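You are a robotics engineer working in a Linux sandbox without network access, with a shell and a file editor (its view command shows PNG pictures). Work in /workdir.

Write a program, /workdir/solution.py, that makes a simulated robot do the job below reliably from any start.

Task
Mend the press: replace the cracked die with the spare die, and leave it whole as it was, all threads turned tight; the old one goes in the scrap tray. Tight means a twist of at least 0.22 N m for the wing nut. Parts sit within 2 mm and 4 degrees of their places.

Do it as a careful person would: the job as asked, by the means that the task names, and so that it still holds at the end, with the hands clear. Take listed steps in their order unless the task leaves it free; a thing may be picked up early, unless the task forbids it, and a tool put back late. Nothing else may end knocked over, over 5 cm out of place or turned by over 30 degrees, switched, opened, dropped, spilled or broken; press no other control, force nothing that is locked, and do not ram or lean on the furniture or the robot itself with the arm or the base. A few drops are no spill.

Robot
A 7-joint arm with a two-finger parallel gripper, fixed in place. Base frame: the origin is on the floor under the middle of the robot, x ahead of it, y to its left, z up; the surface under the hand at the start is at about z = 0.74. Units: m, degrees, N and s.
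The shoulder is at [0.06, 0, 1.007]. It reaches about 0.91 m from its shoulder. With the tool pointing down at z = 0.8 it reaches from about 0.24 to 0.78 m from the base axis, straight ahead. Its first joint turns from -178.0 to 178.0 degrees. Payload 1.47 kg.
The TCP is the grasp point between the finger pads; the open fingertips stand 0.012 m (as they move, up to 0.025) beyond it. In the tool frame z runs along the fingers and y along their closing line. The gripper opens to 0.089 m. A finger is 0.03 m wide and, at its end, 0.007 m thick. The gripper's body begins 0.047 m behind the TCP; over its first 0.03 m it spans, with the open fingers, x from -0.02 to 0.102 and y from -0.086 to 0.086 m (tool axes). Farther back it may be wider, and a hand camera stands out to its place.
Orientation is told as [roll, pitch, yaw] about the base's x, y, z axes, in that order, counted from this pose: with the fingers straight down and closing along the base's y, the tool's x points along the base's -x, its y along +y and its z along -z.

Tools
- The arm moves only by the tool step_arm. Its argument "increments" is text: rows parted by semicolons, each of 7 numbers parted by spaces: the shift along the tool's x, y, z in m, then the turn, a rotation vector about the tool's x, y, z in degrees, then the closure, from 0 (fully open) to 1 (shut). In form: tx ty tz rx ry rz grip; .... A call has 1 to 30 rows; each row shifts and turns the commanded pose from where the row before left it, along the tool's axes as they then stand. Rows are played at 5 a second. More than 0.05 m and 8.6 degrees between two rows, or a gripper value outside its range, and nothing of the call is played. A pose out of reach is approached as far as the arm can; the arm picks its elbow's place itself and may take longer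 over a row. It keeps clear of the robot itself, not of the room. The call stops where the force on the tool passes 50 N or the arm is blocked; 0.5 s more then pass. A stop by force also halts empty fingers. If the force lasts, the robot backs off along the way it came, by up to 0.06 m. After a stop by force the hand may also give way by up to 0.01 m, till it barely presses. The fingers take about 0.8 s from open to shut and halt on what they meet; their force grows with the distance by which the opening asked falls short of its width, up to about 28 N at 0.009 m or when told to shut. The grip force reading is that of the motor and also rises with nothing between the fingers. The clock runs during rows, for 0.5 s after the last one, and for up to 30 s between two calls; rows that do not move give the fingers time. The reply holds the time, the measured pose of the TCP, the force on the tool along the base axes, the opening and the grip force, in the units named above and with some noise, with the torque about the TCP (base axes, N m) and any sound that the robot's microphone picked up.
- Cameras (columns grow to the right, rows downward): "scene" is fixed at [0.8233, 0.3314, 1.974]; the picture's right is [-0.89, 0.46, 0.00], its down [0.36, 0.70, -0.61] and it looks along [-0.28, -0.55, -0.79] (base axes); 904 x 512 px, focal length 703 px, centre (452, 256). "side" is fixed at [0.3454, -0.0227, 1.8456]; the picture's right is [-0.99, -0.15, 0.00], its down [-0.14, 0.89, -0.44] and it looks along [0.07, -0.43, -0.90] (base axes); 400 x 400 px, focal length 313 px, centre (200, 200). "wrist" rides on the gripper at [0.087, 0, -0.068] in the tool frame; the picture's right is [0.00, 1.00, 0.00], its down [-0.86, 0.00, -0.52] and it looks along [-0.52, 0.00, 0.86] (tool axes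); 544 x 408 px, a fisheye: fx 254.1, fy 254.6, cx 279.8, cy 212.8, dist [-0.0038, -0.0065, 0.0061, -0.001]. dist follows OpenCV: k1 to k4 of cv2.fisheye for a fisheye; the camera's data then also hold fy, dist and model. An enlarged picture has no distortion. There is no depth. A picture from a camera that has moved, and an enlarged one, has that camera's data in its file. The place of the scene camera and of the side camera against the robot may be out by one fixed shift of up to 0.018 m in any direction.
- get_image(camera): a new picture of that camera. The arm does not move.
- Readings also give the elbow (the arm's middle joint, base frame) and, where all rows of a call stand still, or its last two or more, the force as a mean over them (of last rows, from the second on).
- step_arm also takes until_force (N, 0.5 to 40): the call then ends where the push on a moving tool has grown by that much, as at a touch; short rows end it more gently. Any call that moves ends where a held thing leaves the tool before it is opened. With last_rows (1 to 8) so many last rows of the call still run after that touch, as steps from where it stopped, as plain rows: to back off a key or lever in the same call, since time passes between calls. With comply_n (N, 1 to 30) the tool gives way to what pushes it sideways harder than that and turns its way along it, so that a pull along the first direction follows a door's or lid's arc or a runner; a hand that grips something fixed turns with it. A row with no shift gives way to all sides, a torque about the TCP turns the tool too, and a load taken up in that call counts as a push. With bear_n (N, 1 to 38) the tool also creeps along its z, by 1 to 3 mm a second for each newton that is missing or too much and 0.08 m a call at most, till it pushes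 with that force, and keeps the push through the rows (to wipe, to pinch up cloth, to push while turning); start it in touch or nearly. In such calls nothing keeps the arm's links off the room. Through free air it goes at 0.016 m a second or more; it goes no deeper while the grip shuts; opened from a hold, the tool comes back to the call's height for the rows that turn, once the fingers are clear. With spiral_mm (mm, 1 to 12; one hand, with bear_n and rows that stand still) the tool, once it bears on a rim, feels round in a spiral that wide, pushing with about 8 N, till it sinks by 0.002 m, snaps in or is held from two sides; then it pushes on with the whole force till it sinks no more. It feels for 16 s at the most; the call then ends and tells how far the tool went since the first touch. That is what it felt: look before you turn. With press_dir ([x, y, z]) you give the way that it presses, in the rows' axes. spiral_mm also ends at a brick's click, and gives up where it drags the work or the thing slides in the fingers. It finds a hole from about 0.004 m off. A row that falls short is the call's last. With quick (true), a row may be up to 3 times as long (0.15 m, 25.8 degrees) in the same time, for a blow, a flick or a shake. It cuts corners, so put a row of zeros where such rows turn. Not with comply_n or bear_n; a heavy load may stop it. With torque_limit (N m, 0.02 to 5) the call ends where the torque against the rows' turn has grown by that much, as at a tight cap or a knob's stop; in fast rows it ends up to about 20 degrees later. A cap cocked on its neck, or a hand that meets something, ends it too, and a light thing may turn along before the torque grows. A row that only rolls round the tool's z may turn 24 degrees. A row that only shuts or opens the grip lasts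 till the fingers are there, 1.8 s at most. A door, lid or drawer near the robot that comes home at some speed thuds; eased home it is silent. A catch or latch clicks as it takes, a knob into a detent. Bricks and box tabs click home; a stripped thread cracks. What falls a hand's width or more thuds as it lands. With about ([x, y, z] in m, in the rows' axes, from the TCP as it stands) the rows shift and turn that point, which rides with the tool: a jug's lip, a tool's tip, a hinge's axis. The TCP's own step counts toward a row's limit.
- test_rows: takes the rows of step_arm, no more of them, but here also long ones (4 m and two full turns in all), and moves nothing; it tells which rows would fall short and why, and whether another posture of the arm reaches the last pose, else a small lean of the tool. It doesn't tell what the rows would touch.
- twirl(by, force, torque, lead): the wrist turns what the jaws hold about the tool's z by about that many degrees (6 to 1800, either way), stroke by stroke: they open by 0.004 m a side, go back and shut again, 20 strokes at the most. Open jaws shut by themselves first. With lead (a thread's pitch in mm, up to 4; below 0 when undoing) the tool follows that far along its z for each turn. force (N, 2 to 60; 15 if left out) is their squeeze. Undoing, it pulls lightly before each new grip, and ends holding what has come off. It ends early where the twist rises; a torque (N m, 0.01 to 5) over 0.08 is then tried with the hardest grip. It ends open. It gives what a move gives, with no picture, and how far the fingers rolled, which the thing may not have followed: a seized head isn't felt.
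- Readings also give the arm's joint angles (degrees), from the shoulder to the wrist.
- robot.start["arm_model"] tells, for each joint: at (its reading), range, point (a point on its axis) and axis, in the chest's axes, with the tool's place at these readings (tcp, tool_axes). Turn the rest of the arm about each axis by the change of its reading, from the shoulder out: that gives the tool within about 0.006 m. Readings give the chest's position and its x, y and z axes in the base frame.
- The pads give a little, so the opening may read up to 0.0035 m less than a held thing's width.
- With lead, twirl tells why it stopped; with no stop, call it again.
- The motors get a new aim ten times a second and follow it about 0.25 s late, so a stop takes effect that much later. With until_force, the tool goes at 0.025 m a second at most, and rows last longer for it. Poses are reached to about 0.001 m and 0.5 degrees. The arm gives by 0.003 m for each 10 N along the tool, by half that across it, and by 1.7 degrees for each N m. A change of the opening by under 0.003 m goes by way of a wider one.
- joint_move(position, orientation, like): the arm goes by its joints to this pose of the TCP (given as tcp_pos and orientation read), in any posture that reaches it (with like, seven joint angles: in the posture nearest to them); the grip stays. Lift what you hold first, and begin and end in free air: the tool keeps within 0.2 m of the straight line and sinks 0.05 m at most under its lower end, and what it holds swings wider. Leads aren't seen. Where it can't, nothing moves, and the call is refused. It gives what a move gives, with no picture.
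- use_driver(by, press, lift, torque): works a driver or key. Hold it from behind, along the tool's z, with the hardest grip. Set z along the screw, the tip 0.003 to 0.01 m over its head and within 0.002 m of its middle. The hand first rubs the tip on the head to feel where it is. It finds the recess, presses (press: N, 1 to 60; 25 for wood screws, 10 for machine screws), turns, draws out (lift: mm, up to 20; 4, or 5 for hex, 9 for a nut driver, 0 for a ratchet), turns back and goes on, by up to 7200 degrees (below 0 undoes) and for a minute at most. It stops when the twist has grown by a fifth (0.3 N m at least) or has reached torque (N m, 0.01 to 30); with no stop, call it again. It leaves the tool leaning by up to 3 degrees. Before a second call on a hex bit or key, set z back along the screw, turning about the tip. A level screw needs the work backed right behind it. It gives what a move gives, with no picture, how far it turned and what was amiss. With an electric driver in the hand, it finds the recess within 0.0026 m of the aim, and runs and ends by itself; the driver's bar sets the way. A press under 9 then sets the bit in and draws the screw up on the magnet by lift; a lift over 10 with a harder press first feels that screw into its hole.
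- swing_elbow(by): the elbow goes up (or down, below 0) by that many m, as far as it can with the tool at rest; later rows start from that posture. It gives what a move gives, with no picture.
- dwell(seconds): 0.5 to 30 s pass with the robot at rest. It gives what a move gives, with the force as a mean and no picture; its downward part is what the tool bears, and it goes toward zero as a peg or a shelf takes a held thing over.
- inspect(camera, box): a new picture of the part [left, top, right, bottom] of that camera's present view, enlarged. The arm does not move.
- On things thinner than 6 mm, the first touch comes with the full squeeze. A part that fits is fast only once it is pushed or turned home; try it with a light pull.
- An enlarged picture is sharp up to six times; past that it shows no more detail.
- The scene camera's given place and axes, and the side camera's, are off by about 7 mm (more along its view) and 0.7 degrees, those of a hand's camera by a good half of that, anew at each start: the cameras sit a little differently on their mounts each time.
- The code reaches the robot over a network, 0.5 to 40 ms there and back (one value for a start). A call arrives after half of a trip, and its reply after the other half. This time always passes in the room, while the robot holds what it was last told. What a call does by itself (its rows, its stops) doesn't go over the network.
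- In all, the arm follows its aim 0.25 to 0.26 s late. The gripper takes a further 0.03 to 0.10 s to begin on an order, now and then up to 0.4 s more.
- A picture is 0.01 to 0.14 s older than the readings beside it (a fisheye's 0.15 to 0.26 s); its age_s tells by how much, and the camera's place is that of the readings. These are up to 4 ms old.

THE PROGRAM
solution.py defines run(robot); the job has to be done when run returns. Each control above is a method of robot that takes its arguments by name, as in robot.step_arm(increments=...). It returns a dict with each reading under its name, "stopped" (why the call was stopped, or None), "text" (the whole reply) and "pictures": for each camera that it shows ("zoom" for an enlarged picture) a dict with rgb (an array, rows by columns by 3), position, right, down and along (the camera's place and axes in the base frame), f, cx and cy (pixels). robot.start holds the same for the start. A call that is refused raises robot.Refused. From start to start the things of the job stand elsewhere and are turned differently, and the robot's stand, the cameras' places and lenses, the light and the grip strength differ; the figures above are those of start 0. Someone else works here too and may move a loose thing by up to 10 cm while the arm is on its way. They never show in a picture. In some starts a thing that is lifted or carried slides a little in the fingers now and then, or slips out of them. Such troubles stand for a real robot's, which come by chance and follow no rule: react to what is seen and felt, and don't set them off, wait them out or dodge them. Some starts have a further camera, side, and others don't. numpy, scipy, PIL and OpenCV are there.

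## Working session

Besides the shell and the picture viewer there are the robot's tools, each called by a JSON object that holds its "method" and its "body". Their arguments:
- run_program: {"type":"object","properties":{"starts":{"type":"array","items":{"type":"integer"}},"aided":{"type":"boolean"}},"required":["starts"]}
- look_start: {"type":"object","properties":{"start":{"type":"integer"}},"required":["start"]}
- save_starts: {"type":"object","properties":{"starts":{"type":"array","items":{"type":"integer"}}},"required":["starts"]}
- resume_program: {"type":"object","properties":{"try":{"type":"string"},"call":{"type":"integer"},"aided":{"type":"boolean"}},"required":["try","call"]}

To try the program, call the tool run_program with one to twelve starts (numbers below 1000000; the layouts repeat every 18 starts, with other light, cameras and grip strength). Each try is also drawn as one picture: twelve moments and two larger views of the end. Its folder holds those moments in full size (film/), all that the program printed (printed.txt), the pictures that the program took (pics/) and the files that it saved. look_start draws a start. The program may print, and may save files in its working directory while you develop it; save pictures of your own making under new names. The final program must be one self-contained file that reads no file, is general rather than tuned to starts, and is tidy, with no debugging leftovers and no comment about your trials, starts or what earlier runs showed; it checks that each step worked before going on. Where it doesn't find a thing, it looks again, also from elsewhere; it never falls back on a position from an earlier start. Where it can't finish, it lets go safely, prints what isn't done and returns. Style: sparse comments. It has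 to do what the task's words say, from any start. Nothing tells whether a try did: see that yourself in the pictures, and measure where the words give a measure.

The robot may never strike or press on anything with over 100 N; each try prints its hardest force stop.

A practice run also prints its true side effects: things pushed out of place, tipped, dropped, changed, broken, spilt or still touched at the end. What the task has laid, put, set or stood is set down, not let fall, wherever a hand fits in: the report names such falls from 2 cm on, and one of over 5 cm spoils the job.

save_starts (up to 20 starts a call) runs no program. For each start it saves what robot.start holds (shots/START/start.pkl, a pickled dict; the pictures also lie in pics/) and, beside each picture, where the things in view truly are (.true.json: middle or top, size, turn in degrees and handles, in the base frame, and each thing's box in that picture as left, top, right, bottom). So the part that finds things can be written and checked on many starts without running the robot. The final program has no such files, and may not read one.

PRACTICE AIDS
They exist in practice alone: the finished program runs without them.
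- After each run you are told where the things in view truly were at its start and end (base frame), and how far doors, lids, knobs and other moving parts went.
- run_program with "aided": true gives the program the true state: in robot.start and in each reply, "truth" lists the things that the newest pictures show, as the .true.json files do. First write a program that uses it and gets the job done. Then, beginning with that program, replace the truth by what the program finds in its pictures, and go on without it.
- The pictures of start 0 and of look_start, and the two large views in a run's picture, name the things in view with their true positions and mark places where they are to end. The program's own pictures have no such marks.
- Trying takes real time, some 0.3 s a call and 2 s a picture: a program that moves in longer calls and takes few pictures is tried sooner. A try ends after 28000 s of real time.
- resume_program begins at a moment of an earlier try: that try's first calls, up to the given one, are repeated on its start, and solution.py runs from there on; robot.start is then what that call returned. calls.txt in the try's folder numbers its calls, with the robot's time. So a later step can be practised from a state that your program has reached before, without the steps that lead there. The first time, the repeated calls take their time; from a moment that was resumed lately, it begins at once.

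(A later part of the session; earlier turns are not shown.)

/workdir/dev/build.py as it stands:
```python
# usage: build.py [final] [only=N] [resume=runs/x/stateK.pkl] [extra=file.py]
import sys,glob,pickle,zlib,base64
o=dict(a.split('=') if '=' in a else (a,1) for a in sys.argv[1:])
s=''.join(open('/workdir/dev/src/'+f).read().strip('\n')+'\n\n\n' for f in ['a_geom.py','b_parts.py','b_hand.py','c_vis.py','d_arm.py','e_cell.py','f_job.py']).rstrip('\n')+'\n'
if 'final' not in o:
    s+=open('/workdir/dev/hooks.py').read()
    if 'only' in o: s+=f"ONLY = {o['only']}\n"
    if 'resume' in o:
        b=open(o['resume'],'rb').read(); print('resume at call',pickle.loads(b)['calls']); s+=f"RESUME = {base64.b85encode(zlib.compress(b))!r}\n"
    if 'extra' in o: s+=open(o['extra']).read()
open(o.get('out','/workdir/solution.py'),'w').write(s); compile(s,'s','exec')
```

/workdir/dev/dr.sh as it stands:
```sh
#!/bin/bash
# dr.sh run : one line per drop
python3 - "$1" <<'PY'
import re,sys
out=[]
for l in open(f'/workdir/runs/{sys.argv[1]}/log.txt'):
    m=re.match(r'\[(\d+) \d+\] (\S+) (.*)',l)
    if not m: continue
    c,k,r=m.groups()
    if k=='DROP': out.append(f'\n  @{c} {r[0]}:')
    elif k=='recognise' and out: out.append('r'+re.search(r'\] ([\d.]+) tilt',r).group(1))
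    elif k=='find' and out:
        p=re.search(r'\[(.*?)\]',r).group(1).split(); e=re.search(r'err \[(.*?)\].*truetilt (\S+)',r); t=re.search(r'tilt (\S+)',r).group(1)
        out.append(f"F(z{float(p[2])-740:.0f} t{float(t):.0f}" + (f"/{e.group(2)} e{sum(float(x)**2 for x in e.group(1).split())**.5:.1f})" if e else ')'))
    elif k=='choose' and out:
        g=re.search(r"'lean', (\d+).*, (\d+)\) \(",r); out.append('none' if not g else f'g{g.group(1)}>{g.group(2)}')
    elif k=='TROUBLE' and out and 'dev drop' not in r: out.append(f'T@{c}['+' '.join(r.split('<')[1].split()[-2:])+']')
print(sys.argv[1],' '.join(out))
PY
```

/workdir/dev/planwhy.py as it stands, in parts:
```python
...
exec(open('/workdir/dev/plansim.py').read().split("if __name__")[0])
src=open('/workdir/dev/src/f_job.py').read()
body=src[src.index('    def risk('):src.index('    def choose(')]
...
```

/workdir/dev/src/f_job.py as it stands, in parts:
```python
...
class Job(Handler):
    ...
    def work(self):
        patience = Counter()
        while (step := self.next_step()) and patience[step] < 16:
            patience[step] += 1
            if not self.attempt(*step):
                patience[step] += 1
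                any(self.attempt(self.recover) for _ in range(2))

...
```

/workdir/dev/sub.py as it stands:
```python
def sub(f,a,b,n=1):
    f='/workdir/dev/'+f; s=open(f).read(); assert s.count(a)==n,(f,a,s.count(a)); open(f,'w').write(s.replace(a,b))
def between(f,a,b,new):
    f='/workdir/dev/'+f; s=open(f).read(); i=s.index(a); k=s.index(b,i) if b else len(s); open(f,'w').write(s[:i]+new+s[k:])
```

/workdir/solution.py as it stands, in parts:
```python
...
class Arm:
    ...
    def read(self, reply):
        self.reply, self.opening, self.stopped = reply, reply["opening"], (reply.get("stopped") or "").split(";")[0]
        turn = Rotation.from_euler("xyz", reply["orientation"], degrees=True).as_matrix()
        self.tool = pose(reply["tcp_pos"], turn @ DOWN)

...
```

```bash
cd /workdir; for s in 276 277 278 279 280 281 282 283 284 285; do dev/dr.sh 042_start$s; done
```

```text
042_start276 
  @236 f: r0.22 r0.26 r0.26 r0.29 r0.35 r0.19 r0.17 r0.23 r0.25 r0.27 r0.22 r0.17 r0.24 r0.18 r0.09 r0.27 r0.23 r0.26 r0.15 r0.17 r0.07 r0.21 r0.21 r0.06 r0.64 F(z27 t92/91 e2.3) none T@594[grip lose] r0.64 F(z27 t92/91 e2.0) none g0>0 g0>0 none T@637[make_room lose] r0.65 F(z27 t92/91 e1.7) none T@656[make_room lose] r0.65 F(z27 t92/91 e2.2) none T@673[make_room lose] r0.64 F(z27 t92/91 e2.0) none T@690[make_room lose] r0.64 F(z27 t92/91 e2.0) none T@707[make_room lose] r0.65 F(z26 t91/91 e2.2) none T@721[make_room lose] r0.64 F(z27 t92/91 e1.8) none T@738[make_room lose] r0.64 F(z27 t92/91 e2.6) none T@752[make_room lose] r0.64 F(z27 t92/91 e2.0) none T@769[make_room lose] r0.65 F(z27 t92/91 e2.3) none T@783[make_room lose] r0.64 F(z27 t92/91 e2.2) none T@797[make_room lose] r0.65 F(z26 t91/91 e2.2)
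042_start277 
  @240 y: r0.82 F(z11 t0/0 e3.9) g0>0 
  @281 y: r0.84 F(z11 t0/0 e3.9) g20>0 
  @322 y: r0.83 F(z11 t179/180 e3.9) g30>179 g31>90 T@372[confirm lose] r0.74 F(z23 t90/90 e0.3) g40>90 g41>8
042_start278 
  @223 s: r0.18 r0.2 r0 r0.31 r0.74 F(z27 t91/91 e0.9) g33>91 g33>0 g0>0 
  @331 p: r0.72 F(z27 t92/91 e2.2) g0>92 T@361[grip lose] r0.71 F(z27 t92/91 e2.1) g15>92 T@389[grip lose] r0.71 F(z27 t92/91 e2.2) g15>92 T@417[grip lose] r0.71 F(z27 t92/91 e2.1) g0>92 T@445[grip lose] r0.73 F(z27 t91/91 e1.8) g15>91 g15>24
042_start279 
  @211 s: r0.61 F(z38 t66/66 e1.8) g10>66 g10>16 T@261[confirm lose] r0.63 F(z38 t66/66 e0.8) g50>67 g49>0 g0>0 
  @311 p: r0.76 F(z72 t40/40 e0.8) g44>40 g44>0
042_start280 
  @112 s: r0.67 F(z11 t180/180 e0.5) none T@136[grip lose] r0.67 F(z11 t179/180 e0.5) none r0.69 F(z11 t180/180 e0.9) g70>180 g70>180 g71>90 T@211[confirm lose] r0.67 F(z9 t90/90 e0.5) g40>90 g38>8 g0>0 
  @263 p: r0.68 F(z11 t0/0 e0.3) g0>0 
  @298 p: r0.33 r0.72 F(z83 t1/0 e0.4) g20>1 g21>0
042_start281 
  @54 p: r0.89 F(z11 t180/180 e0.2) g40>180 g40>90 T@104[confirm lose] r0.7 F(z23 t90/90 e0.4) g40>90 g40>8 g0>0 T@158[move play] r0.82 F(z11 t0/0 e0.5) g0>0 T@191[follow play] r0.35 r0.86 F(z11 t0/0 e0.5)
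042_start282 
  @188 s: r0.28 r0.75 F(z8 t92/90 e0.8) g10>92 g8>32 T@247[confirm lose] r0.69 F(z8 t123/124 e0.3) g10>123 g13>90 T@294[confirm lose] r0.71 F(z9 t90/90 e0.4) g30>90 g31>8 g0>0 
  @350 s: r0.7 F(z9 t91/90 e1.0) g10>91 T@383[take_hold lose] r0.72 F(z9 t89/90 e0.7) g10>89 T@415[take_hold lose] r0.71 F(z9 t90/90 e0.9) g10>90 g10>16 g0>0 
  @469 p: r0.7 F(z8 t92/90 e0.9) g20>92 T@502[take_hold lose] r0.67 F(z8 t93/90 e0.8) g20>93 T@536[take_hold lose] r0.71 F(z9 t91/90 e1.0) none T@558[grip lose] r0.72 F(z9 t91/90 e1.1) none r0.72 F(z8 t93/90 e0.8) g0>93 g0>93 T@615[take_hold lose] r0.68 F(z11 t0/0 e0.3)
042_start283 
  @240 s: r0.88 F(z83 t0/0 e0.6) g10>0 g10>0 g0>0 
  @291 p: r0.21 r0 r0.19 r0.25 r0.18 r0.38 r0.15 r0.37 r0.87 F(z11 t0/0 e0.4) g0>0 
  @426 p: r0.19 r0.18 r0 r0.27 r0.18 r0.2 r0.18 r0.14 r0.21 r0.31 r0.34 r0.28 r0.23 r0.27 r0.26 r0.3 r0.19 r0 r0.21 r0.21 r0.21 r0.3 r0.25 r0.19 r0.16 r0.14 r0.28 r0.3 r0.2 r0.19 r0.21 r0.17 r0.15 r0.15 r0.2 r0.26 r0.15 r0.07 r0.27 r0.06 r0.22 r0.26 r0.2 r0.21 r0.16 r0.32 r0.23 r0.08 T@1035[find]
042_start284 
  @226 p: r0.66 F(z27 t92/91 e0.9) none T@250[grip lose] r0.67 F(z27 t92/91 e1.0) none g0>0 g0>0 g41>92 g41>92 g40>0 g0>0 
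  @324 p: r0.68 F(z26 t92/91 e1.5) g25>92 g25>0
042_start285 
  @208 y: r0.65 F(z50 t81/81 e0.4) g0>81 T@241[feel play] r0.67 F(z50 t81/81 e0.3) g0>81 g1>16 T@289[confirm lose] r0.61 F(z38 t66/66 e0.9) g30>66 g30>0 g0>0 
  @340 p: r0.59 F(z40 t136/136 e1.0) g65>135 g65>24 T@390[confirm lose] r0.8 F(z49 t0/0 e0.9)
```

```bash
cd /workdir; cat dev/lg.sh; dev/lg.sh 042_start282 345 640 | cut -c1-230 | head -120
```

```text
#!/bin/bash
# lg.sh run [from] [to] : short log; with from/to shows every call
if [ -z "$2" ]; then grep -v '   \. \|likely_places\|green_spots' /workdir/runs/$1/log.txt | cut -c1-220
else awk -v a=$2 -v b=$3 '{n=substr($1,2)+0} n>=a&&n<=b' /workdir/runs/$1/log.txt | sed "s/{'position'[^}]*}//" | cut -c1-240; fi
[345 659]    . step_ 2  [0.5441, -0.2704, 0.7796] [0.1, 0.1, -145.4] F [0.0, -0.8, 0.6] M [-0.02, -0.03, -0.02] op 0.0218 j -0.2 -63.9  
[345 659] settle [0.5  0.29 0.7 ] [-0.03 -0.14  0.23] (0.0s) []
[346 661]    . step_ 2  [0.5441, -0.2705, 0.7795] [0.1, 0.1, -145.9] F [-0.14, 0.03, 0.01] M [-0.01, 0.01, -0.01] op 0.0038 j -0.3 -63.5  
[347 662]    . step_ 6 {'until_force': 14} [0.5443, -0.2701, 0.8017] [0.1, 0.1, -145.9] F [0.6, 0.0, -0.5] M [0.04, 0.02, -0.02] op 0.0038 j -0.3 -63.4  
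[348 665]    . step_ 9  [0.5453, -0.2713, 1.0544] [-0.1, -0.1, -145.9] F [0.1, 0.2, -0.5] M [-0.02, 0.0, -0.03] op 0.0038 j -0.7 -63.4  
[349 667]    . joint 1  [0.3979, -0.4236, 1.0541] [0.1, -0.1, -120.5] F [0.2, -0.3, -1.1] M [-0.01, 0.02, 0.01] op 0.0038 j -1.8 -111.2  
[350 668]    . step_ 2  [0.3981, -0.4234, 1.0553] [0.2, -0.1, -120.5] F [0.02, -0.11, -0.06] M [0.03, 0.01, 0.0] op 0.0038 j -1.8 -111.1  
[350 668] DROP s first wing nut [ 397.65 -423.78 1025.9 ] 0
[351 669]    . step_ 2  [0.3981, -0.4234, 1.0553] [0.2, -0.1, -120.5] F [0.11, -0.07, -0.28] M [-0.02, 0.0, 0.01] op 0.0339 j -1.8 -111.1  heard: thud
[351 669]       SLID first wing nut [-115.24   42.99  278.01] [0.377, -0.546, 0.749] 90
[352 670]    . dwell 1 {'seconds': 1} [0.3981, -0.4234, 1.0553] [0.2, -0.1, -120.5] F [-0.11, 0.06, 0.07] M [0.02, -0.03, -0.03] op 0.0339 j -1.8 -111.1  
[352 670]       SLID first wing nut [-115.24   42.99  278.01] [0.377, -0.546, 0.749] 90
[353 672]    . step_ 2  [0.3981, -0.4234, 1.0553] [0.2, -0.1, -120.5] F [-0.13, 0.25, -0.42] M [-0.02, -0.02, 0.0] op 0.0 j -1.8 -111.1  
[353 672]       SLID first wing nut [-115.24   42.99  278.01] [0.377, -0.546, 0.749] 90
[353 672] TROUBLE clear_away dev drop < clear_away set_down
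[354 673]    . dwell 1 {'seconds': 1} [0.3981, -0.4234, 1.0553] [0.2, -0.1, -120.5] F [-0.09, 0.06, -0.01] M [0.01, -0.04, 0.02] op 0.0 j -1.8 -111.1  
[354 673]       SLID first wing nut [-115.24   42.99  278.01] [0.377, -0.546, 0.749] 90
[355 676]    . step_ 11 {'until_force': 14} [0.3977, -0.4231, 1.1057] [0.2, -0.1, -120.5] F [0.3, -0.4, 0.1] M [0.0, 0.02, -0.01] op 0.0 j -2.0 -111.2  
[355 676] ===== 12 find first wing nut
[356 677]    . step_ 3  [0.3988, -0.4108, 1.0784] [0.0, -0.1, -111.6] F [-0.2, 0.1, -0.1] M [0.0, 0.0, 0.0] op 0.0 j -1.0 -119.0  
[358 680]    . joint 1  [0.4086, -0.4323, 1.0784] [0.0, -0.2, 128.5] F [-0.1, 0.5, 1.0] M [0.03, 0.01, -0.01] op 0.0 j -2.5 -0.1  
[359 681]    . step_ 2  [0.4085, -0.4322, 1.0784] [0.0, -0.2, 128.6] F [-0.07, 0.12, 0.09] M [-0.01, -0.03, 0.01] op 0.0 j -2.5 -0.2  
[361 684]    . joint 1  [0.3867, -0.429, 1.0784] [0.0, -0.1, 8.7] F [-0.5, 0.0, 1.2] M [0.03, 0.02, 0.04] op 0.0 j -4.3 117.9  
[362 685]    . step_ 2  [0.3867, -0.4291, 1.0784] [0.0, -0.1, 8.8] F [-0.2, -0.18, 0.09] M [-0.01, 0.0, 0.0] op 0.0 j -4.3 117.9  
[363 685] likely_places first wing nut 3 [[0.378, -0.544, 0.752], [0.306, -0.448, 0.752], [0.374, -0.512, 0.788]] (0.5s) []
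[364 691]    . joint 1  [0.3867, -0.5222, 1.0405] [-0.2, 0.1, -119.6] F [0.1, 0.0, -0.2] M [0.0, 0.01, 0.01] op 0.0 j 2.0 -117.8  
[365 692]    . step_ 2  [0.3867, -0.5221, 1.0403] [-0.2, 0.1, -119.7] F [0.32, 0.05, -0.11] M [-0.01, 0.0, 0.03] op 0.0 j 1.9 -117.8  
[367 695]    . joint 1  [0.393, -0.5625, 1.0401] [-0.1, 0.2, 120.2] F [0.5, 0.4, -0.3] M [0.0, -0.02, 0.03] op 0.0 j -4.0 -0.6  
[368 696]    . step_ 2  [0.3929, -0.5626, 1.04] [-0.1, 0.2, 120.2] F [0.13, 0.05, 0.24] M [-0.04, -0.01, 0.03] op 0.0 j -4.0 -0.6  
[370 699]    . joint 1  [0.3544, -0.5478, 1.0396] [0.1, 0.1, 0.1] F [-0.8, 0.1, -0.1] M [0.0, 0.02, -0.02] op 0.0 j -3.8 117.1  
[371 700]    . step_ 2  [0.3544, -0.5479, 1.0399] [0.1, 0.1, 0.2] F [0.33, -0.17, 0.12] M [0.04, 0.0, 0.01] op 0.0 j -3.8 117.0  
[372 700] recognise first wing nut [ 377.86 -543.98  752.  ] 0.7 tilt 91 (17.4s) [0.23 0.24 0.22 0.23 0.2  0.22 0.23 0.22]
[373 700] find first wing nut [ 376.15 -546.23  748.64] yaw -104.9 tilt 90.7 | err [-0.85 -0.23 -0.36] yaw 0.1 truetilt 90 (18.1s) [0.23 0.24 0.22 0.23 0.2  0.22 0.23 0.22]
[373 700] ===== 13 clear_away first wing nut
[373 700] choose first wing nut (-15, 'lean', 10, 'w', 0.0385, 'tcp', array([ -4.73, -18.28,  28.06]), array([ 365.65, -543.48,  748.77]), -105, 91) (0.2s) []
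[374 719]    . step_ 2  [0.3544, -0.5478, 1.0399] [0.1, 0.1, 0.2] F [-0.09, -0.27, -0.23] M [0.01, 0.0, 0.0] op 0.057 j -3.8 117.1  
[375 720]    . step_ 1  [0.3545, -0.5479, 1.0413] [0.1, 0.1, 0.2] F [0.2, 0.5, 0.4] M [0.01, -0.02, 0.0] op 0.057 j -3.8 117.0  
[376 724]    . joint 1  [0.376, -0.5144, 1.0414] [0.0, -10.2, 165.0] F [0.3, 0.1, -0.3] M [0.01, -0.01, 0.01] op 0.057 j 2.6 -40.6  
[377 726]    . step_ 10  [0.4009, -0.5539, 0.8031] [0.1, -10.2, 164.9] F [-0.5, 0.3, 0.0] M [-0.03, 0.0, -0.02] op 0.057 j -1.2 -38.8  
[378 726] sight first wing nut True [ 377.29 -546.03  748.4 ] yaw -104.3 tilt 90.3 | err [ 0.29 -0.03 -0.6 ] yaw 0.7 truetilt 90 (0.1s) [0.73]
[379 728]    . step_ 2  [0.4011, -0.553, 0.8038] [-0.4, -9.6, 165.5] F [-0.2, -0.9, -0.6] M [0.0, -0.02, -0.01] op 0.057 j -0.8 -39.5  
[380 730]    . step_ 8 {'until_force': 5} [0.3939, -0.5513, 0.7671] [-0.4, -9.7, 165.5] F [-0.4, -0.3, 0.6] M [0.0, 0.03, -0.03] op 0.057 j -1.1 -39.5  
[381 730]    . step_ 2  [0.3946, -0.5502, 0.7671] [-0.8, -9.6, 165.9] F [0.9, 0.7, 0.2] M [0.0, 0.0, 0.01] op 0.057 j -0.9 -39.9  
[381 730] settle [ 0.59  0.31 -0.1 ] [ 0.2  -0.06  0.14] (0.0s) []
[382 732]    . step_ 2  [0.3948, -0.5508, 0.7682] [-0.7, -9.6, 166.0] F [0.48, -0.13, 1.63] M [0.02, 0.03, 0.02] op 0.013 j -0.9 -40.0  
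[383 734]    . step_ 2  [0.3942, -0.5508, 0.7675] [-0.7, -9.7, 166.0] F [0.2, 0.01, 0.76] M [-0.04, 0.0, 0.01] op 0.0562 j -0.9 -40.0  
[383 734] TROUBLE clear_away the first wing nut is not where it should be < clear_away grip take_hold lose
[384 735]    . dwell 1 {'seconds': 1} [0.3942, -0.5508, 0.7675] [-0.7, -9.7, 166.0] F [0.37, 0.15, -0.12] M [0.03, 0.01, -0.01] op 0.0562 j -0.9 -40.0  
[385 738]    . step_ 11 {'until_force': 14} [0.4024, -0.5535, 0.8175] [-0.7, -9.7, 166.0] F [0.4, -0.3, 0.1] M [-0.02, 0.02, -0.01] op 0.0562 j -1.0 -40.3  
[385 738] ===== 14 find first wing nut
[386 741]    . step_ 8  [0.3779, -0.5145, 1.0417] [-0.7, -9.7, 166.0] F [0.1, -0.4, 0.9] M [-0.04, 0.03, 0.01] op 0.0562 j -1.9 -42.8  
[387 743]    . joint 1  [0.3799, -0.5335, 1.0777] [0.2, 0.0, -119.7] F [-1.0, -0.3, 1.0] M [-0.04, 0.01, -0.03] op 0.0562 j 1.4 -119.0  
[388 745]    . step_ 2  [0.3802, -0.5337, 1.0786] [0.2, 0.0, -119.8] F [-0.11, 0.0, 0.29] M [0.01, 0.0, -0.01] op 0.0562 j 1.4 -118.9  
[390 748]    . joint 1  [0.3787, -0.5425, 1.0789] [0.1, -0.1, 120.1] F [-0.8, 0.0, -0.4] M [0.02, -0.01, 0.01] op 0.0562 j -3.6 -0.5  
[391 749]    . step_ 2  [0.3787, -0.5425, 1.0789] [0.1, -0.1, 120.1] F [0.38, -0.18, -0.05] M [0.02, -0.03, -0.01] op 0.0562 j -3.6 -0.5  
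[393 752]    . joint 1  [0.3648, -0.5493, 1.0783] [0.0, 0.0, 0.3] F [0.0, -0.1, 0.2] M [0.0, -0.03, 0.02] op 0.0562 j -2.5 118.1  
[394 753]    . step_ 2  [0.3648, -0.5493, 1.0786] [0.0, -0.1, 0.3] F [0.11, 0.05, -0.24] M [0.02, 0.04, 0.02] op 0.0562 j -2.5 118.1  
[395 753] likely_places first wing nut 3 [[0.373, -0.562, 0.752], [0.341, -0.49, 0.752], [0.349, -0.438, 0.836]] (0.7s) []
[396 759]    . joint 1  [0.3822, -0.5404, 1.0402] [-0.1, -0.1, -120.9] F [-0.5, 0.0, 0.7] M [0.01, -0.01, 0.0] op 0.0562 j 1.2 -118.0  
[397 760]    . step_ 2  [0.3822, -0.5403, 1.0403] [-0.1, -0.1, -120.9] F [-0.09, 0.1, -0.05] M [0.03, -0.01, 0.0] op 0.0562 j 1.2 -117.9  
[399 763]    . joint 1  [0.3805, -0.5673, 1.0402] [0.1, 0.0, 119.0] F [0.2, 0.1, 0.3] M [0.01, 0.02, 0.04] op 0.0562 j -3.4 -0.3  
[400 764]    . step_ 2  [0.3803, -0.5674, 1.0398] [0.1, -0.1, 119.1] F [-0.09, -0.08, 0.02] M [0.02, -0.03, -0.02] op 0.0562 j -3.3 -0.4  
[402 767]    . joint 1  [0.3498, -0.5653, 1.0401] [0.0, -0.1, -0.8] F [-0.3, 0.0, -0.5] M [0.02, 0.02, 0.03] op 0.0562 j -4.1 116.8  
[403 768]    . step_ 2  [0.3498, -0.5654, 1.04] [0.1, 0.0, -0.7] F [-0.23, 0.04, -0.03] M [0.01, -0.01, 0.02] op 0.0562 j -4.1 116.7  
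[404 768] recognise first wing nut [ 373.29 -562.03  752.  ] 0.72 tilt 89 (18.5s) [0.25 0.23 0.23 0.24 0.26 0.26 0.22 0.23]
[405 768] find first wing nut [ 369.49 -559.41  748.88] yaw -135.3 tilt 89.4 | err [-0.51 -0.41 -0.12] yaw 0.7 truetilt 90 (19.4s) [0.25 0.23 0.23 0.24 0.26 0.26 0.22 0.23]
[405 768] ===== 15 clear_away first wing nut
[405 768] choose first wing nut (-45, 'lean', 10, 'w', 0.0385, 'tcp', array([ -4.73, -17.92,  15.96]), array([ 361.88, -551.67,  748.77]), -135, 89) (0.2s) []
[406 788]    . step_ 2  [0.3498, -0.5654, 1.04] [0.0, 0.0, -0.7] F [-0.21, -0.11, -0.05] M [0.01, -0.02, -0.01] op 0.0562 j -4.1 116.7  
[407 789]    . step_ 1  [0.3498, -0.5652, 1.0416] [0.1, 0.0, -0.7] F [-0.2, -0.5, -0.1] M [-0.01, 0.01, -0.04] op 0.0562 j -4.1 116.7  
[408 792]    . joint 1  [0.3558, -0.5287, 1.0417] [0.2, -9.9, 134.5] F [0.5, 0.0, 0.5] M [-0.02, -0.01, 0.0] op 0.0562 j 2.7 -13.9  
[409 794]    . step_ 9  [0.3776, -0.5671, 0.807] [0.2, -9.9, 134.4] F [0.1, -0.6, 0.4] M [0.02, -0.01, -0.01] op 0.0562 j -1.2 -13.8  
[410 794] sight first wing nut True [ 370.1  -559.48  749.32] yaw -134.5 tilt 88.7 | err [ 0.1  -0.48  0.32] yaw 1.5 truetilt 90 (0.1s) [0.72]
[411 795]    . step_ 2  [0.3788, -0.566, 0.8073] [0.4, -9.2, 135.4] F [-0.3, -0.1, -0.1] M [0.0, 0.0, 0.02] op 0.0562 j -1.1 -14.5  
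[412 798]    . step_ 8 {'until_force': 5} [0.3735, -0.5637, 0.7681] [0.4, -9.2, 135.3] F [-0.4, 0.0, 0.3] M [-0.01, 0.03, -0.02] op 0.0562 j -1.3 -14.6  
[413 798]    . step_ 2  [0.3741, -0.5627, 0.7682] [0.4, -9.2, 135.4] F [0.4, 0.2, -0.7] M [0.0, -0.02, -0.03] op 0.0562 j -1.3 -14.5  
[413 798] settle [ 0.53 -0.07  0.23] [ 0.12 -0.22  0.17] (0.0s) []
[414 800]    . step_ 2  [0.3737, -0.5631, 0.7692] [1.0, -9.1, 135.1] F [-0.42, -0.17, 2.74] M [-0.02, 0.08, 0.03] op 0.0176 j -1.6 -14.0  
[415 802]    . step_ 2  [0.3735, -0.5632, 0.7679] [0.6, -9.3, 135.1] F [-0.22, 0.01, 0.55] M [0.01, 0.01, 0.01] op 0.0566 j -1.4 -14.3  
[415 802] TROUBLE clear_away the first wing nut is not where it should be < clear_away grip take_hold lose
[416 803]    . dwell 1 {'seconds': 1} [0.3735, -0.5632, 0.7679] [0.6, -9.3, 135.1] F [0.14, -0.04, -0.14] M [-0.03, 0.03, 0.03] op 0.0566 j -1.4 -14.3  
[417 806]    . step_ 11 {'until_force': 14} [0.3793, -0.5692, 0.8174] [0.6, -9.3, 135.2] F [-0.1, -0.5, 0.0] M [0.05, -0.02, 0.0] op 0.0566 j -1.6 -14.5  
[417 806] ===== 16 find first wing nut
[418 808]    . step_ 8  [0.3562, -0.5291, 1.0408] [0.6, -9.3, 135.1] F [-0.3, 0.0, -0.8] M [0.02, 0.02, 0.02] op 0.0566 j -2.8 -15.8  
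[419 811]    . joint 1  [0.3733, -0.5473, 1.0787] [-0.1, -0.2, -121.1] F [0.5, -0.2, 0.7] M [-0.04, -0.02, 0.02] op 0.0566 j -0.2 -119.1  
[420 812]    . step_ 2  [0.3739, -0.5472, 1.0787] [-0.1, -0.2, -121.1] F [0.42, 0.21, -0.29] M [-0.01, -0.02, 0.01] op 0.0566 j -0.2 -119.1  
[422 815]    . joint 1  [0.3649, -0.5426, 1.0783] [0.0, -0.2, 119.0] F [0.2, 0.6, -0.1] M [0.02, 0.0, 0.0] op 0.0566 j -2.7 -0.3  
[423 816]    . step_ 2  [0.3649, -0.5426, 1.0783] [0.0, -0.2, 119.1] F [-0.16, 0.03, -0.05] M [-0.02, 0.02, 0.02] op 0.0566 j -2.6 -0.4  
[425 819]    . joint 1  [0.3501, -0.5494, 1.0785] [-0.1, 0.0, -1.2] F [0.5, -0.3, -0.1] M [0.01, -0.01, 0.0] op 0.0566 j -4.3 117.9  
[426 820]    . step_ 2  [0.3502, -0.5495, 1.0782] [-0.1, 0.0, -1.1] F [-0.14, 0.23, -0.07] M [-0.02, 0.01, -0.02] op 0.0566 j -4.3 117.9  
[427 820] likely_places first wing nut 3 [[0.382, -0.555, 0.752], [0.43, -0.471, 0.968], [0.354, -0.447, 0.86]] (0.7s) []
[428 826]    . joint 1  [0.3907, -0.5329, 1.0401] [0.0, -0.2, -119.9] F [-0.7, -1.1, 0.0] M [0.0, -0.04, 0.01] op 0.0566 j 2.6 -117.5  
[429 827]    . step_ 2  [0.3909, -0.5329, 1.0399] [0.0, -0.1, -120.0] F [-0.15, 0.08, 0.23] M [0.0, 0.0, -0.02] op 0.0566 j 2.6 -117.5  
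[431 830]    . joint 1  [0.3895, -0.5605, 1.0404] [0.0, 0.1, 120.2] F [0.0, 0.4, 1.2] M [-0.02, 0.04, -0.01] op 0.0566 j -3.8 -0.7  
[432 831]    . step_ 2  [0.3893, -0.5605, 1.0402] [0.0, 0.1, 120.3] F [-0.06, 0.05, -0.06] M [0.0, 0.0, 0.01] op 0.0566 j -3.8 -0.8  
[434 834]    . joint 1  [0.359, -0.5589, 1.0406] [-0.1, 0.1, 0.0] F [-0.6, 0.0, 0.5] M [-0.02, 0.02, 0.0] op 0.0566 j -4.0 117.1  
[435 835]    . step_ 2  [0.3587, -0.559, 1.0403] [0.0, 0.1, 0.1] F [0.01, -0.1, 0.17] M [-0.01, -0.01, 0.03] op 0.0566 j -4.0 117.0  
[436 835] recognise first wing nut [ 382.1  -555.48  752.  ] 0.71 tilt 90 (17.8s) [0.2  0.28 0.22 0.23 0.24 0.15 0.21 0.19]
[437 835] find first wing nut [ 379.28 -554.55  748.78] yaw -137.9 tilt 89.9 | err [-0.72  0.45 -0.22] yaw 0.1 truetilt 90 (18.8s) [0.2  0.28 0.22 0.23 0.24 0.15 0.21 0.19]
[437 835] ===== 17 clear_away first wing nut
[437 835] choose first wing nut (-48, 'lean', 10, 'w', 0.0385, 'tcp', array([ -4.73, -17.95,  15.8 ]), array([ 372.  , -546.5 ,  748.77]), -138, 90) (0.5s) []
[438 854]    . step_ 2  [0.3587, -0.559, 1.0403] [0.0, 0.1, 0.1] F [0.06, 0.01, 0.04] M [-0.02, -0.02, 0.0] op 0.0566 j -4.0 117.0  
[439 855]    . step_ 1  [0.3587, -0.5593, 1.0417] [-0.1, 0.1, 0.1] F [0.0, 0.4, 0.0] M [-0.01, 0.0, 0.01] op 0.0566 j -4.0 117.0  
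[440 858]    . joint 1  [0.3569, -0.5117, 1.0419] [0.3, -10.0, 132.0] F [-0.4, 1.1, 0.5] M [-0.03, 0.01, -0.02] op 0.0566 j 2.6 -10.5  
[441 861]    . step_ 10  [0.3872, -0.5647, 0.8058] [0.2, -10.1, 132.1] F [-0.6, 0.0, -0.6] M [-0.02, 0.01, 0.01] op 0.0566 j -1.6 -11.2  
[442 861] sight first wing nut True [ 379.29 -554.48  747.65] yaw -137.2 tilt 89.7 | err [-0.71  0.52 -1.35] yaw 0.8 truetilt 90 (0.1s) [0.69]
[443 862]    . step_ 2  [0.3881, -0.5636, 0.8047] [0.6, -9.9, 132.5] F [-0.3, -0.3, -0.3] M [-0.02, -0.01, -0.02] op 0.0566 j -1.7 -11.2  
[444 864]    . step_ 8 {'until_force': 5} [0.3825, -0.5578, 0.7663] [0.6, -9.9, 132.5] F [0.0, 0.4, 0.0] M [0.01, -0.02, 0.0] op 0.0566 j -1.9 -11.2  
[444 864] settle [-0.19  0.13  0.06] [ 0.05  0.18 -0.14] (0.0s) []
[445 866]    . step_ 2  [0.383, -0.5576, 0.7671] [0.6, -9.8, 132.5] F [0.13, -0.21, 0.07] M [0.0, 0.01, 0.01] op 0.0387 j -1.8 -11.3  
[445 866] take_hold first wing nut 0.0387 (0.0s) []
[446 867]    . step_ 6 {'until_force': 14} [0.3824, -0.5581, 0.7898] [0.5, -9.8, 132.5] F [-1.0, 0.1, 0.1] M [0.0, 0.02, 0.0] op 0.0387 j -1.9 -11.4  
[446 867] choose first wing nut (-48, 'lean', 10, 'w', 0.0385, 'tcp', array([ -4.98, -18.78,  15.77]), array([ 543.44, -267.44,  745.09]), 179, 16) (0.3s) []
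[447 871]    . step_ 5  [0.3832, -0.5584, 0.9319] [0.5, -9.9, 132.5] F [0.3, 0.0, -0.4] M [0.03, -0.01, -0.01] op 0.0387 j -2.5 -12.2  
[448 877]    . step_ 29  [0.5485, -0.2535, 0.8254] [-0.3, 63.8, 75.0] F [0.2, 0.5, -0.7] M [-0.01, 0.01, -0.02] op 0.0387 j -2.6 140.2  
[449 878]    . step_ 2  [0.5483, -0.2542, 0.8142] [-0.2, 63.8, 75.1] F [0.7, 0.1, -0.2] M [-0.06, 0.0, 0.02] op 0.0387 j -2.8 141.0  
[450 878] sight_held first wing nut True [ 544.43 -269.4   804.9 ] yaw -179.5 tilt 15.4 | err [0.43 0.6  0.9 ] yaw -0.5 truetilt 16 inhand [-12.07  -0.18  20.23] [ 56.27   0.35 -10.83] (0.1s) [0.32 0.75]
[451 879]    . step_ 1  [0.548, -0.2552, 0.8156] [-0.3, 63.7, 75.1] F [-0.4, 0.0, 0.4] M [0.01, 0.01, -0.02] op 0.0387 j -2.8 140.9  
[452 881]    . step_ 8 {'until_force': 3} [0.547, -0.2549, 0.7764] [-0.2, 63.8, 75.1] F [0.3, 0.0, -0.5] M [-0.01, 0.01, -0.02] op 0.0387 j -3.4 144.1  
[453 883]    . step_ 13 {'until_force': 2.5} [0.5459, -0.2557, 0.7646] [-0.1, 63.8, 75.2] F [0.2, -0.8, 0.4] M [0.0, 0.02, -0.01] op 0.0387 j -3.6 145.1 STOP stopped in row 9: the force on the tool changed by as much as was asked;
```

```bash
cd /workdir; dev/lg.sh 042_start278 346 392 | cut -c1-230 | grep -v "joint 1" | head -60
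```

```text
[347 631]    . step_ 2  [0.4051, -0.5427, 1.0399] [0.0, -0.1, -119.8] F [0.09, 0.18, -0.04] M [0.0, -0.02, -0.01] op 0.0 j 3.3 -116.8  
[350 635]    . step_ 2  [0.3859, -0.5606, 1.0402] [0.0, -0.1, 120.4] F [0.19, -0.13, 0.35] M [-0.01, 0.04, -0.01] op 0.0 j -1.5 -0.6  
[353 639]    . step_ 2  [0.3651, -0.5607, 1.04] [0.1, 0.0, 0.4] F [0.07, -0.29, -0.01] M [0.02, 0.06, 0.04] op 0.0 j -5.2 116.8  
[354 639] recognise barrel [ 390.38 -563.47  776.1 ] 0.72 tilt 92 (6.5s) [0.17 0.1  0.1  0.1  0.72 0.72 0.26 0.47]
[355 639] find barrel [ 411.88 -580.15  767.22] yaw 32.1 tilt 92.1 | err [-0.12 -0.15  2.22] yaw 179.1 truetilt 91 (7.5s) [0.17 0.1  0.1  0.1  0.72 0.72 0.26 0.47]
[355 639] ===== 11 clear_away barrel
[355 639] choose barrel (-58, 'lean', 0, 'w', 0.048, 'tcp', array([-0.21, 10.87, 57.61]), array([ 388.56, -542.88,  768.81]), 32, 92) (3.9s) []
[356 651]    . step_ 2  [0.3651, -0.5608, 1.0401] [0.1, 0.0, 0.4] F [0.04, 0.1, -0.02] M [-0.02, 0.01, 0.01] op 0.0662 j -5.2 116.8  
[358 656]    . step_ 7  [0.42, -0.5906, 0.8454] [0.0, -0.2, 122.1] F [0.8, 0.3, -0.1] M [0.0, 0.01, 0.02] op 0.0662 j 0.1 -0.7  
[359 656] sight barrel True [ 411.48 -579.81  764.12] yaw 32.0 tilt 91.4 | err [-0.52  0.19 -0.88] yaw 179.0 truetilt 91 (0.1s) [0.73]
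[360 657]    . step_ 2  [0.4187, -0.5901, 0.8425] [0.1, 0.5, 122.1] F [0.2, -0.3, 0.2] M [-0.03, 0.01, -0.01] op 0.0662 j 0.1 -0.7  
[361 660]    . step_ 14 {'until_force': 5} [0.419, -0.5917, 0.8088] [0.0, 0.6, 122.1] F [0.4, -0.6, -0.1] M [0.01, 0.0, -0.03] op 0.0662 j -0.1 -0.9 STOP stopped in row 9: the force on the tool changed by as much as was asked; the
[361 660] TROUBLE clear_away the barrel is not where it should be < clear_away grip lose
[362 661]    . dwell 1 {'seconds': 1} [0.4187, -0.5909, 0.8089] [0.0, 0.6, 122.1] F [-0.02, 0.07, -0.04] M [-0.04, 0.02, -0.02] op 0.0662 j -0.1 -0.9  
[363 664]    . step_ 11 {'until_force': 14} [0.4178, -0.5908, 0.8596] [0.1, 0.6, 122.1] F [1.0, 0.6, 0.5] M [0.02, 0.04, -0.01] op 0.0662 j -0.3 -1.0  
[363 664] ===== 12 find barrel
[364 666]    . step_ 5  [0.409, -0.5774, 0.9946] [0.0, 0.6, 122.1] F [-0.3, 0.1, -0.9] M [-0.03, -0.01, -0.02] op 0.0662 j -0.9 -1.2  
[366 670]    . step_ 2  [0.3885, -0.5178, 1.0877] [-0.2, -0.1, -118.9] F [-0.25, 0.02, 0.08] M [-0.01, -0.02, -0.01] op 0.0662 j 0.7 -118.5  
[369 674]    . step_ 2  [0.3782, -0.5288, 1.0882] [0.1, 0.0, 121.3] F [-0.07, -0.1, -0.18] M [0.04, -0.01, 0.01] op 0.0662 j -2.5 -0.8  
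[372 678]    . step_ 2  [0.3745, -0.539, 1.0879] [0.0, 0.0, 1.5] F [0.15, -0.17, -0.14] M [-0.03, 0.0, 0.0] op 0.0662 j -4.2 117.8  
[373 678] likely_places barrel 3 [[0.399, -0.568, 0.764], [0.395, -0.556, 0.836], [0.471, -0.568, 0.776]] (1.0s) []
[375 685]    . step_ 2  [0.414, -0.5466, 1.0402] [-0.1, 0.0, -119.1] F [0.1, 0.1, -0.05] M [-0.03, -0.03, 0.01] op 0.0662 j 3.1 -117.2  
[378 689]    . step_ 2  [0.3872, -0.5518, 1.0403] [-0.1, 0.0, 121.0] F [0.02, 0.09, 0.06] M [0.02, -0.01, 0.01] op 0.0662 j -1.2 -0.7  
[381 693]    . step_ 2  [0.3744, -0.5652, 1.0399] [0.0, 0.0, 1.0] F [-0.12, 0.08, 0.1] M [-0.01, -0.01, 0.0] op 0.0662 j -3.1 117.3  
[382 693] recognise barrel [ 399.48 -567.81  764.1 ] 0.71 tilt 92 (7.5s) [0.15 0.12 0.12 0.12 0.6  0.41 0.23 0.33]
[383 693] find barrel [ 412.04 -580.27  767.08] yaw 32.1 tilt 91.9 | err [ 0.04 -0.27  2.08] yaw 179.1 truetilt 91 (8.8s) [0.15 0.12 0.12 0.12 0.6  0.41 0.23 0.33]
[383 693] ===== 13 clear_away barrel
[383 693] choose barrel (-58, 'lean', 15, 'w', 0.048, 'tcp', array([-3.02, 10.44, 57.63]), array([ 388.71, -543.  ,  768.54]), 32, 92) (3.3s) []
[384 705]    . step_ 2  [0.3744, -0.5652, 1.0399] [0.0, 0.0, 1.0] F [-0.18, -0.19, 0.1] M [-0.02, -0.04, 0.0] op 0.0662 j -3.1 117.3  
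[386 710]    . step_ 7  [0.4025, -0.6029, 0.8422] [-15.2, 0.0, 121.6] F [-0.5, 0.1, -0.2] M [0.0, 0.0, -0.04] op 0.0662 j 1.5 -11.2  
[387 710] sight barrel True [ 411.77 -580.59  765.75] yaw 31.9 tilt 91.2 | err [-0.23 -0.59  0.75] yaw 178.9 truetilt 91 (0.1s) [0.77]
[388 712]    . step_ 2  [0.4016, -0.6026, 0.8417] [-14.8, 0.4, 121.6] F [0.6, 0.1, -0.3] M [0.03, -0.01, 0.0] op 0.0662 j 1.4 -11.4  
[389 714]    . step_ 14 {'until_force': 5} [0.4118, -0.5965, 0.7986] [-15.0, 0.7, 121.6] F [-0.9, 0.3, -0.4] M [0.0, -0.01, 0.0] op 0.0662 j 1.6 -12.0 STOP stopped in row 12: the force on the tool changed by as much as was asked; 
[389 714] TROUBLE clear_away the barrel is not where it should be < clear_away grip lose
[390 716]    . dwell 1 {'seconds': 1} [0.4118, -0.5966, 0.7988] [-14.9, 0.7, 121.6] F [0.06, -0.18, 0.08] M [-0.02, 0.0, -0.04] op 0.0662 j 1.6 -12.0  
[391 719]    . step_ 11 {'until_force': 14} [0.4008, -0.6034, 0.8471] [-14.9, 0.6, 121.6] F [-0.2, 0.5, -0.4] M [-0.01, 0.03, 0.0] op 0.0662 j 1.2 -11.6  
[391 719] ===== 14 find barrel
[392 720]    . step_ 6  [0.3858, -0.577, 0.9956] [-14.9, 0.7, 121.5] F [0.4, -0.4, 0.3] M [0.0, -0.01, -0.02] op 0.0662 j 0.7 -8.1  
```

```bash
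cd /workdir; cat dev/m2.py; ls runs/042_start278/pics | sed -n 1,400p | grep -E "^(35|36|38)" | head -30; cat dev/src/b_parts.py
```

```text
import cv2,numpy as np,glob,sys
# m2.py RUN first last width cols [out]: montage of the program's own pictures
run,a,b,w,cols=sys.argv[1],*map(int,sys.argv[2:6]); ims=[]
fs=sorted((int(f.split('/')[-1].split('_')[0]),f) for f in glob.glob(f'/workdir/runs/{run}/pics/*.png'))
for n,f in fs:
    if a<=n<=b:
        im=cv2.imread(f); im=cv2.resize(im,(w,int(w*im.shape[0]/im.shape[1])),interpolation=cv2.INTER_AREA); c=np.zeros((w,w,3),np.uint8); c[:im.shape[0]]=im[:w]; cv2.putText(c,str(n),(5,20),0,0.6,(0,255,255),2); ims.append(c)
while len(ims)%cols: ims.append(ims[0]*0)
cv2.imwrite(sys.argv[6] if len(sys.argv)>6 else '/tmp/m1.png',np.vstack([np.hstack(ims[i:i+cols]) for i in range(0,len(ims),cols)]))
357_zoom.json
357_zoom.png
364_zoom.json
364_zoom.png
369_zoom.json
369_zoom.png
385_wrist.json
385_wrist.png
388_wrist.json
388_wrist.png
# ------------------------------------------------------------------- parts

STUD_X, SHELF_Z, BARREL_Z, BRIDGE_Z, NUT_Z, STUD_Z = 60, 72, 78, 166, 178, 191
PRESS_TOP, PITCH, THREAD_START = 243.9 * MM, 1.25 * MM, 7.5 * MM
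PAD = 15  # half the width of a finger


def stand_shape():
    shape = Shape(4).box((-95.2, 95.2), (-60.2, 60.2), (0, 7), trim=5)
    shape.box((-78, 78), (-34, 34), (60, SHELF_Z), trim=1)
    shape.add(Shape(2).circle(SHELF_Z * Z, 17.45), pose())
    for x in (-STUD_X, STUD_X):
        shape.lathe([(3.95, SHELF_Z), (3.95, NUT_Z)], at=x * X)
        end = [(3.95, NUT_Z), (3.95, STUD_Z - 3), (3, STUD_Z - 1.8), (2.9, STUD_Z)]
        shape.add(Shape(1).lathe(end, [3], at=x * X), pose())
    return shape


def die_shape():
    shape = Shape(1.5).lathe([(16, -8), (17, -7), (17, 0), (23, 0), (23, 13), (21.85, 14)], [0, 3, 5])
    for radius, count in ((0, 1), (6.5, 6), (13, 12)):
        for k, face in product(range(count), (-8, 14)):
            shape.circle(spin(360 / count * k * Z) @ X * radius + face * Z, 1.37, facing=unit(face * Z))
    return shape


def barrel_shape():
    profile = [(27, 0), (27, 11.3), (24, 14), (24, 80), (25.55, 80), (25.55, 88)]
    return Shape(2).lathe(profile, [0, 1, 2, 5]).circle(88 * Z, 21)


def bridge_shape():
    shape = Shape(2).box((-75, 75), (-14.95, 14.95), (0, 12), trim=1)
    shape.lathe([(20.3, -18), (20.3, -8), (5.85, -8), (5.85, 0)], [0, 1])
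    spindle = [(13.85, 12), (13.85, 24.5), (12.3, 26), (5.85, 26), (5.85, 61), (8.8, 61), (8.8, 77.5), (7.3, 79)]
    shape.lathe(spindle, [0])
    handle = [(3.95, 9), (3.95, 20), (6.85, 20), (8.85, 44), (7.85, 55), (6.3, 56)]
    for side in (-1, 1):
        shape.add(Shape(1).circle(side * STUD_X * X + 12 * Z, 4.5), pose())
        shape.lathe(handle, [2], at=70.2 * Z, R=spin(90 * side * X))
    return shape


def nut_shape():
    shape = Shape(1).lathe([(8.85, 0), (7.4, 11.1)], [0, 1]).circle(11.1 * Z, 4.3)
    wing = [(6.5, 2.6), (18, 8.1), (19.1, 10), (19.5, 18.7), (18.6, 20.8), (16.7, 21.7),
            (12.3, 21.3), (10.6, 20), (6.5, 11)]
    for side in (np.eye(3), spin(180 * Z)):
        shape.prism(wing, -1.95, 1.95, side @ spin(90 * X), edges=2)
        for corner in ((16.2, 0, 10.4), (16.5, 0, 18.7)):
            shape.add(Shape(0.5).lathe([(3, -1.5), (3, 1.5)], at=side @ corner, R=spin(90 * X)), pose())
    return shape


def tray_shape():
    shape = Shape(4)
    for k in range(4):
        side = spin(90 * k * Z)
        shape.box((-60, 60), (57, 60), (0, 29), R=side, edges=0)
        for y, z in ((60, 29), (57, 29), (60, 1), (56.7, 4)):
            shape.line(side @ [-50, y, z], side @ [50, y, z])
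    return shape
```

```bash
cd /workdir; ls runs/042_start278/pics | tr '\n' ' ' | cut -c1-3000 | tr ' ' '\n' | grep png | tr '\n' ' '; python3 dev/m2.py 042_start278 350 450 420 4; grep -n "SLID\|truth" runs/042_start278/log.txt | sed -n 1,400p | awk -F'[][]' '$2+0>=330' | head
```

```text
000_scene.png 000_side.png 000_wrist.png 003_wrist.png 007_wrist.png 008_zoom.png 012_wrist.png 013_zoom.png 016_wrist.png 017_zoom.png 029_zoom.png 032_zoom.png 036_zoom.png 037_wrist.png 041_zoom.png 044_zoom.png 048_zoom.png 049_wrist.png 054_zoom.png 136_zoom.png 143_zoom.png 149_zoom.png 221_zoom.png 228_zoom.png 233_zoom.png 242_zoom.png 248_zoom.png 253_zoom.png 269_wrist.png 273_wrist.png 276_wrist.png 279_zoom.png 282_zoom.png 285_zoom.png 289_zoom.png 292_zoom.png 295_zoom.png 299_zoom.png 302_zoom.png 305_zoom.png 308_wrist.png 312_wrist.png 315_wrist.png 318_zoom.png 321_zoom.png 324_zoom.png 328_wrist.png 331_wrist.png 334_wrist.png 337_zoom.png 340_zoom.png 343_zoom.png 344_wrist.png 349_zoom.png 357_zoom.png 364_zoom.png 369_zoom.png 385_wrist.png 388_wrist.png 391_wrist.png 394_zoom.png 397_zoom.png 400_zoom.png 401_wrist.png 406_zoom.png 414_wrist.png 417_wrist.png 420_wrist.png 424_zoom.png 427_zoom.png 430_zoom.png 431_wrist.png 435_zoom.png 444_wrist.png 447_wrist.png 450_wrist.png 453_zoom.png 456_zoom.png 459_zoom.png 460_wrist.png 465_zoom.png 473_wrist.png 476_wrist.png 479_wrist.png 482_zoom.png 485_zoom.png 489_zoom.png 490_wrist.png 494_zoom.png 502_wrist.png 505_wrist.png 509_wrist.png 512_zoom.png 515_zoom.png 518_zoom.png 519_wrist.png 523_zoom.png 532_zoom.png 538_zoom.png 354:[330 602]       SLID barrel [0.95 0.24 4.39] [0.281, -0.557, 1.009] 1
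356:[331 602]       SLID barrel [1.16 0.34 4.59] [0.282, -0.556, 1.009] 1
359:[332 604]       SLID barrel [  18.9  -131.06  248.26] [0.413, -0.579, 0.766] 91
361:[333 605]       SLID barrel [  19.95 -130.1   249.25] [0.412, -0.58, 0.765] 91
363:[334 607]       SLID barrel [  19.95 -130.1   249.25] [0.412, -0.58, 0.765] 91
366:[335 609]       SLID barrel [  19.95 -130.1   249.25] [0.412, -0.58, 0.765] 91
508:[475 888]       SLID barrel [ 1.06 -0.27 -1.85] [0.412, -0.58, 0.783] 91
```

View /tmp/m1.png

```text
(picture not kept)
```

```bash
cd /workdir/dev
python3 - <<'E'
exec(open('/workdir/dev/sub.py').read())
sub('src/f_job.py',"""                patience[step] += 1
                any(""","""                patience[step] += 5 if step[0] == self.find else 1
                any(""")
E
cd /workdir; python3 dev/build.py final; awk 'length>120' solution.py; wc -l solution.py; grep -n "#" solution.py | cut -c1-150; python3 -m pyflakes solution.py 2>&1 | head; head -30 solution.py; cp solution.py dev/cand_043.py; rm -rf dev/src_043; cp -r dev/src dev/src_043; (time python3 dev/plansim.py 6000 8 0.15 3) 2>&1 | tail -14
```

```text
1648 solution.py
15:# ---------------------------------------------------------------- geometry
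196:# ------------------------------------------------------------------- parts
200:PAD = 15  # half the width of a finger
333:# ------------------------------------------------------------------ vision
525:# --------------------------------------------------------------------- arm
533:    GRAIN = np.repeat([0.0001, 0.01], 3)  # the arm rounds each row to this
541:        self.hold = None  # the opening while the fingers hold something
698:# ------------------------------------------------------------ the work place
703:# How far a fit may stray: shifts in mm, then turns in degrees.
750:        self.missing = {part: None for part in self.parts[:3]}  # with the place where each was lost
809:    # The press and the camera's mount
878:    # Free room
936:    # Single things
986:        sharp = cv2.dilate(norm(np.dstack(view.slopes)), np.ones((17, 17))) > 1 + 0.7 * pale  # glare has soft edges
1076:# ---------------------------------------------------------------- handling
1108:                # To stand the part up the hand leans in turn, which it can do less far toward its camera.
1399:# ------------------------------------------------------------------ the job
1401:SWING = 90  # how far the last joint goes either way in a stroke
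1412:    # Threads
1426:        axis = self.in_hand if pace <= 8 else pose(R=DOWN)  # only a pure roll may go faster
1509:    # Steps
python3.13: No module named pyflakes
"""Replace the cracked die of a pasta press with the spare one."""
from collections import Counter
from functools import cached_property, lru_cache
from itertools import product

import cv2
import numpy as np
from scipy.spatial.transform import Rotation

MM = 0.001
X, Y, Z = np.eye(3)
DOWN = np.diag([-1.0, 1.0, -1.0])


# ---------------------------------------------------------------- geometry

def pose(p=(0, 0, 0), R=np.eye(3)):
    T = np.eye(4)
    T[:3, :3], T[:3, 3] = R, p
    return T


def spin(rotvec):
    return cv2.Rodrigues(np.radians(rotvec))[0]


def rotvec(R):
    return Rotation.from_matrix(R).as_rotvec(degrees=True)


6000 6 ok 25 23s 3
6001 7 ok 30 35s 5
6002 8 ok 19 27s 0
6003 9 ok 22 28s 2
6004 10 ok 22 57s 2
6005 11 ok 25 25s 3
6006 12 ok 20 34s 1
6007 13 ok 24 29s 3

real	4m23.242s
user	4m19.077s
sys	0m0.187s
```

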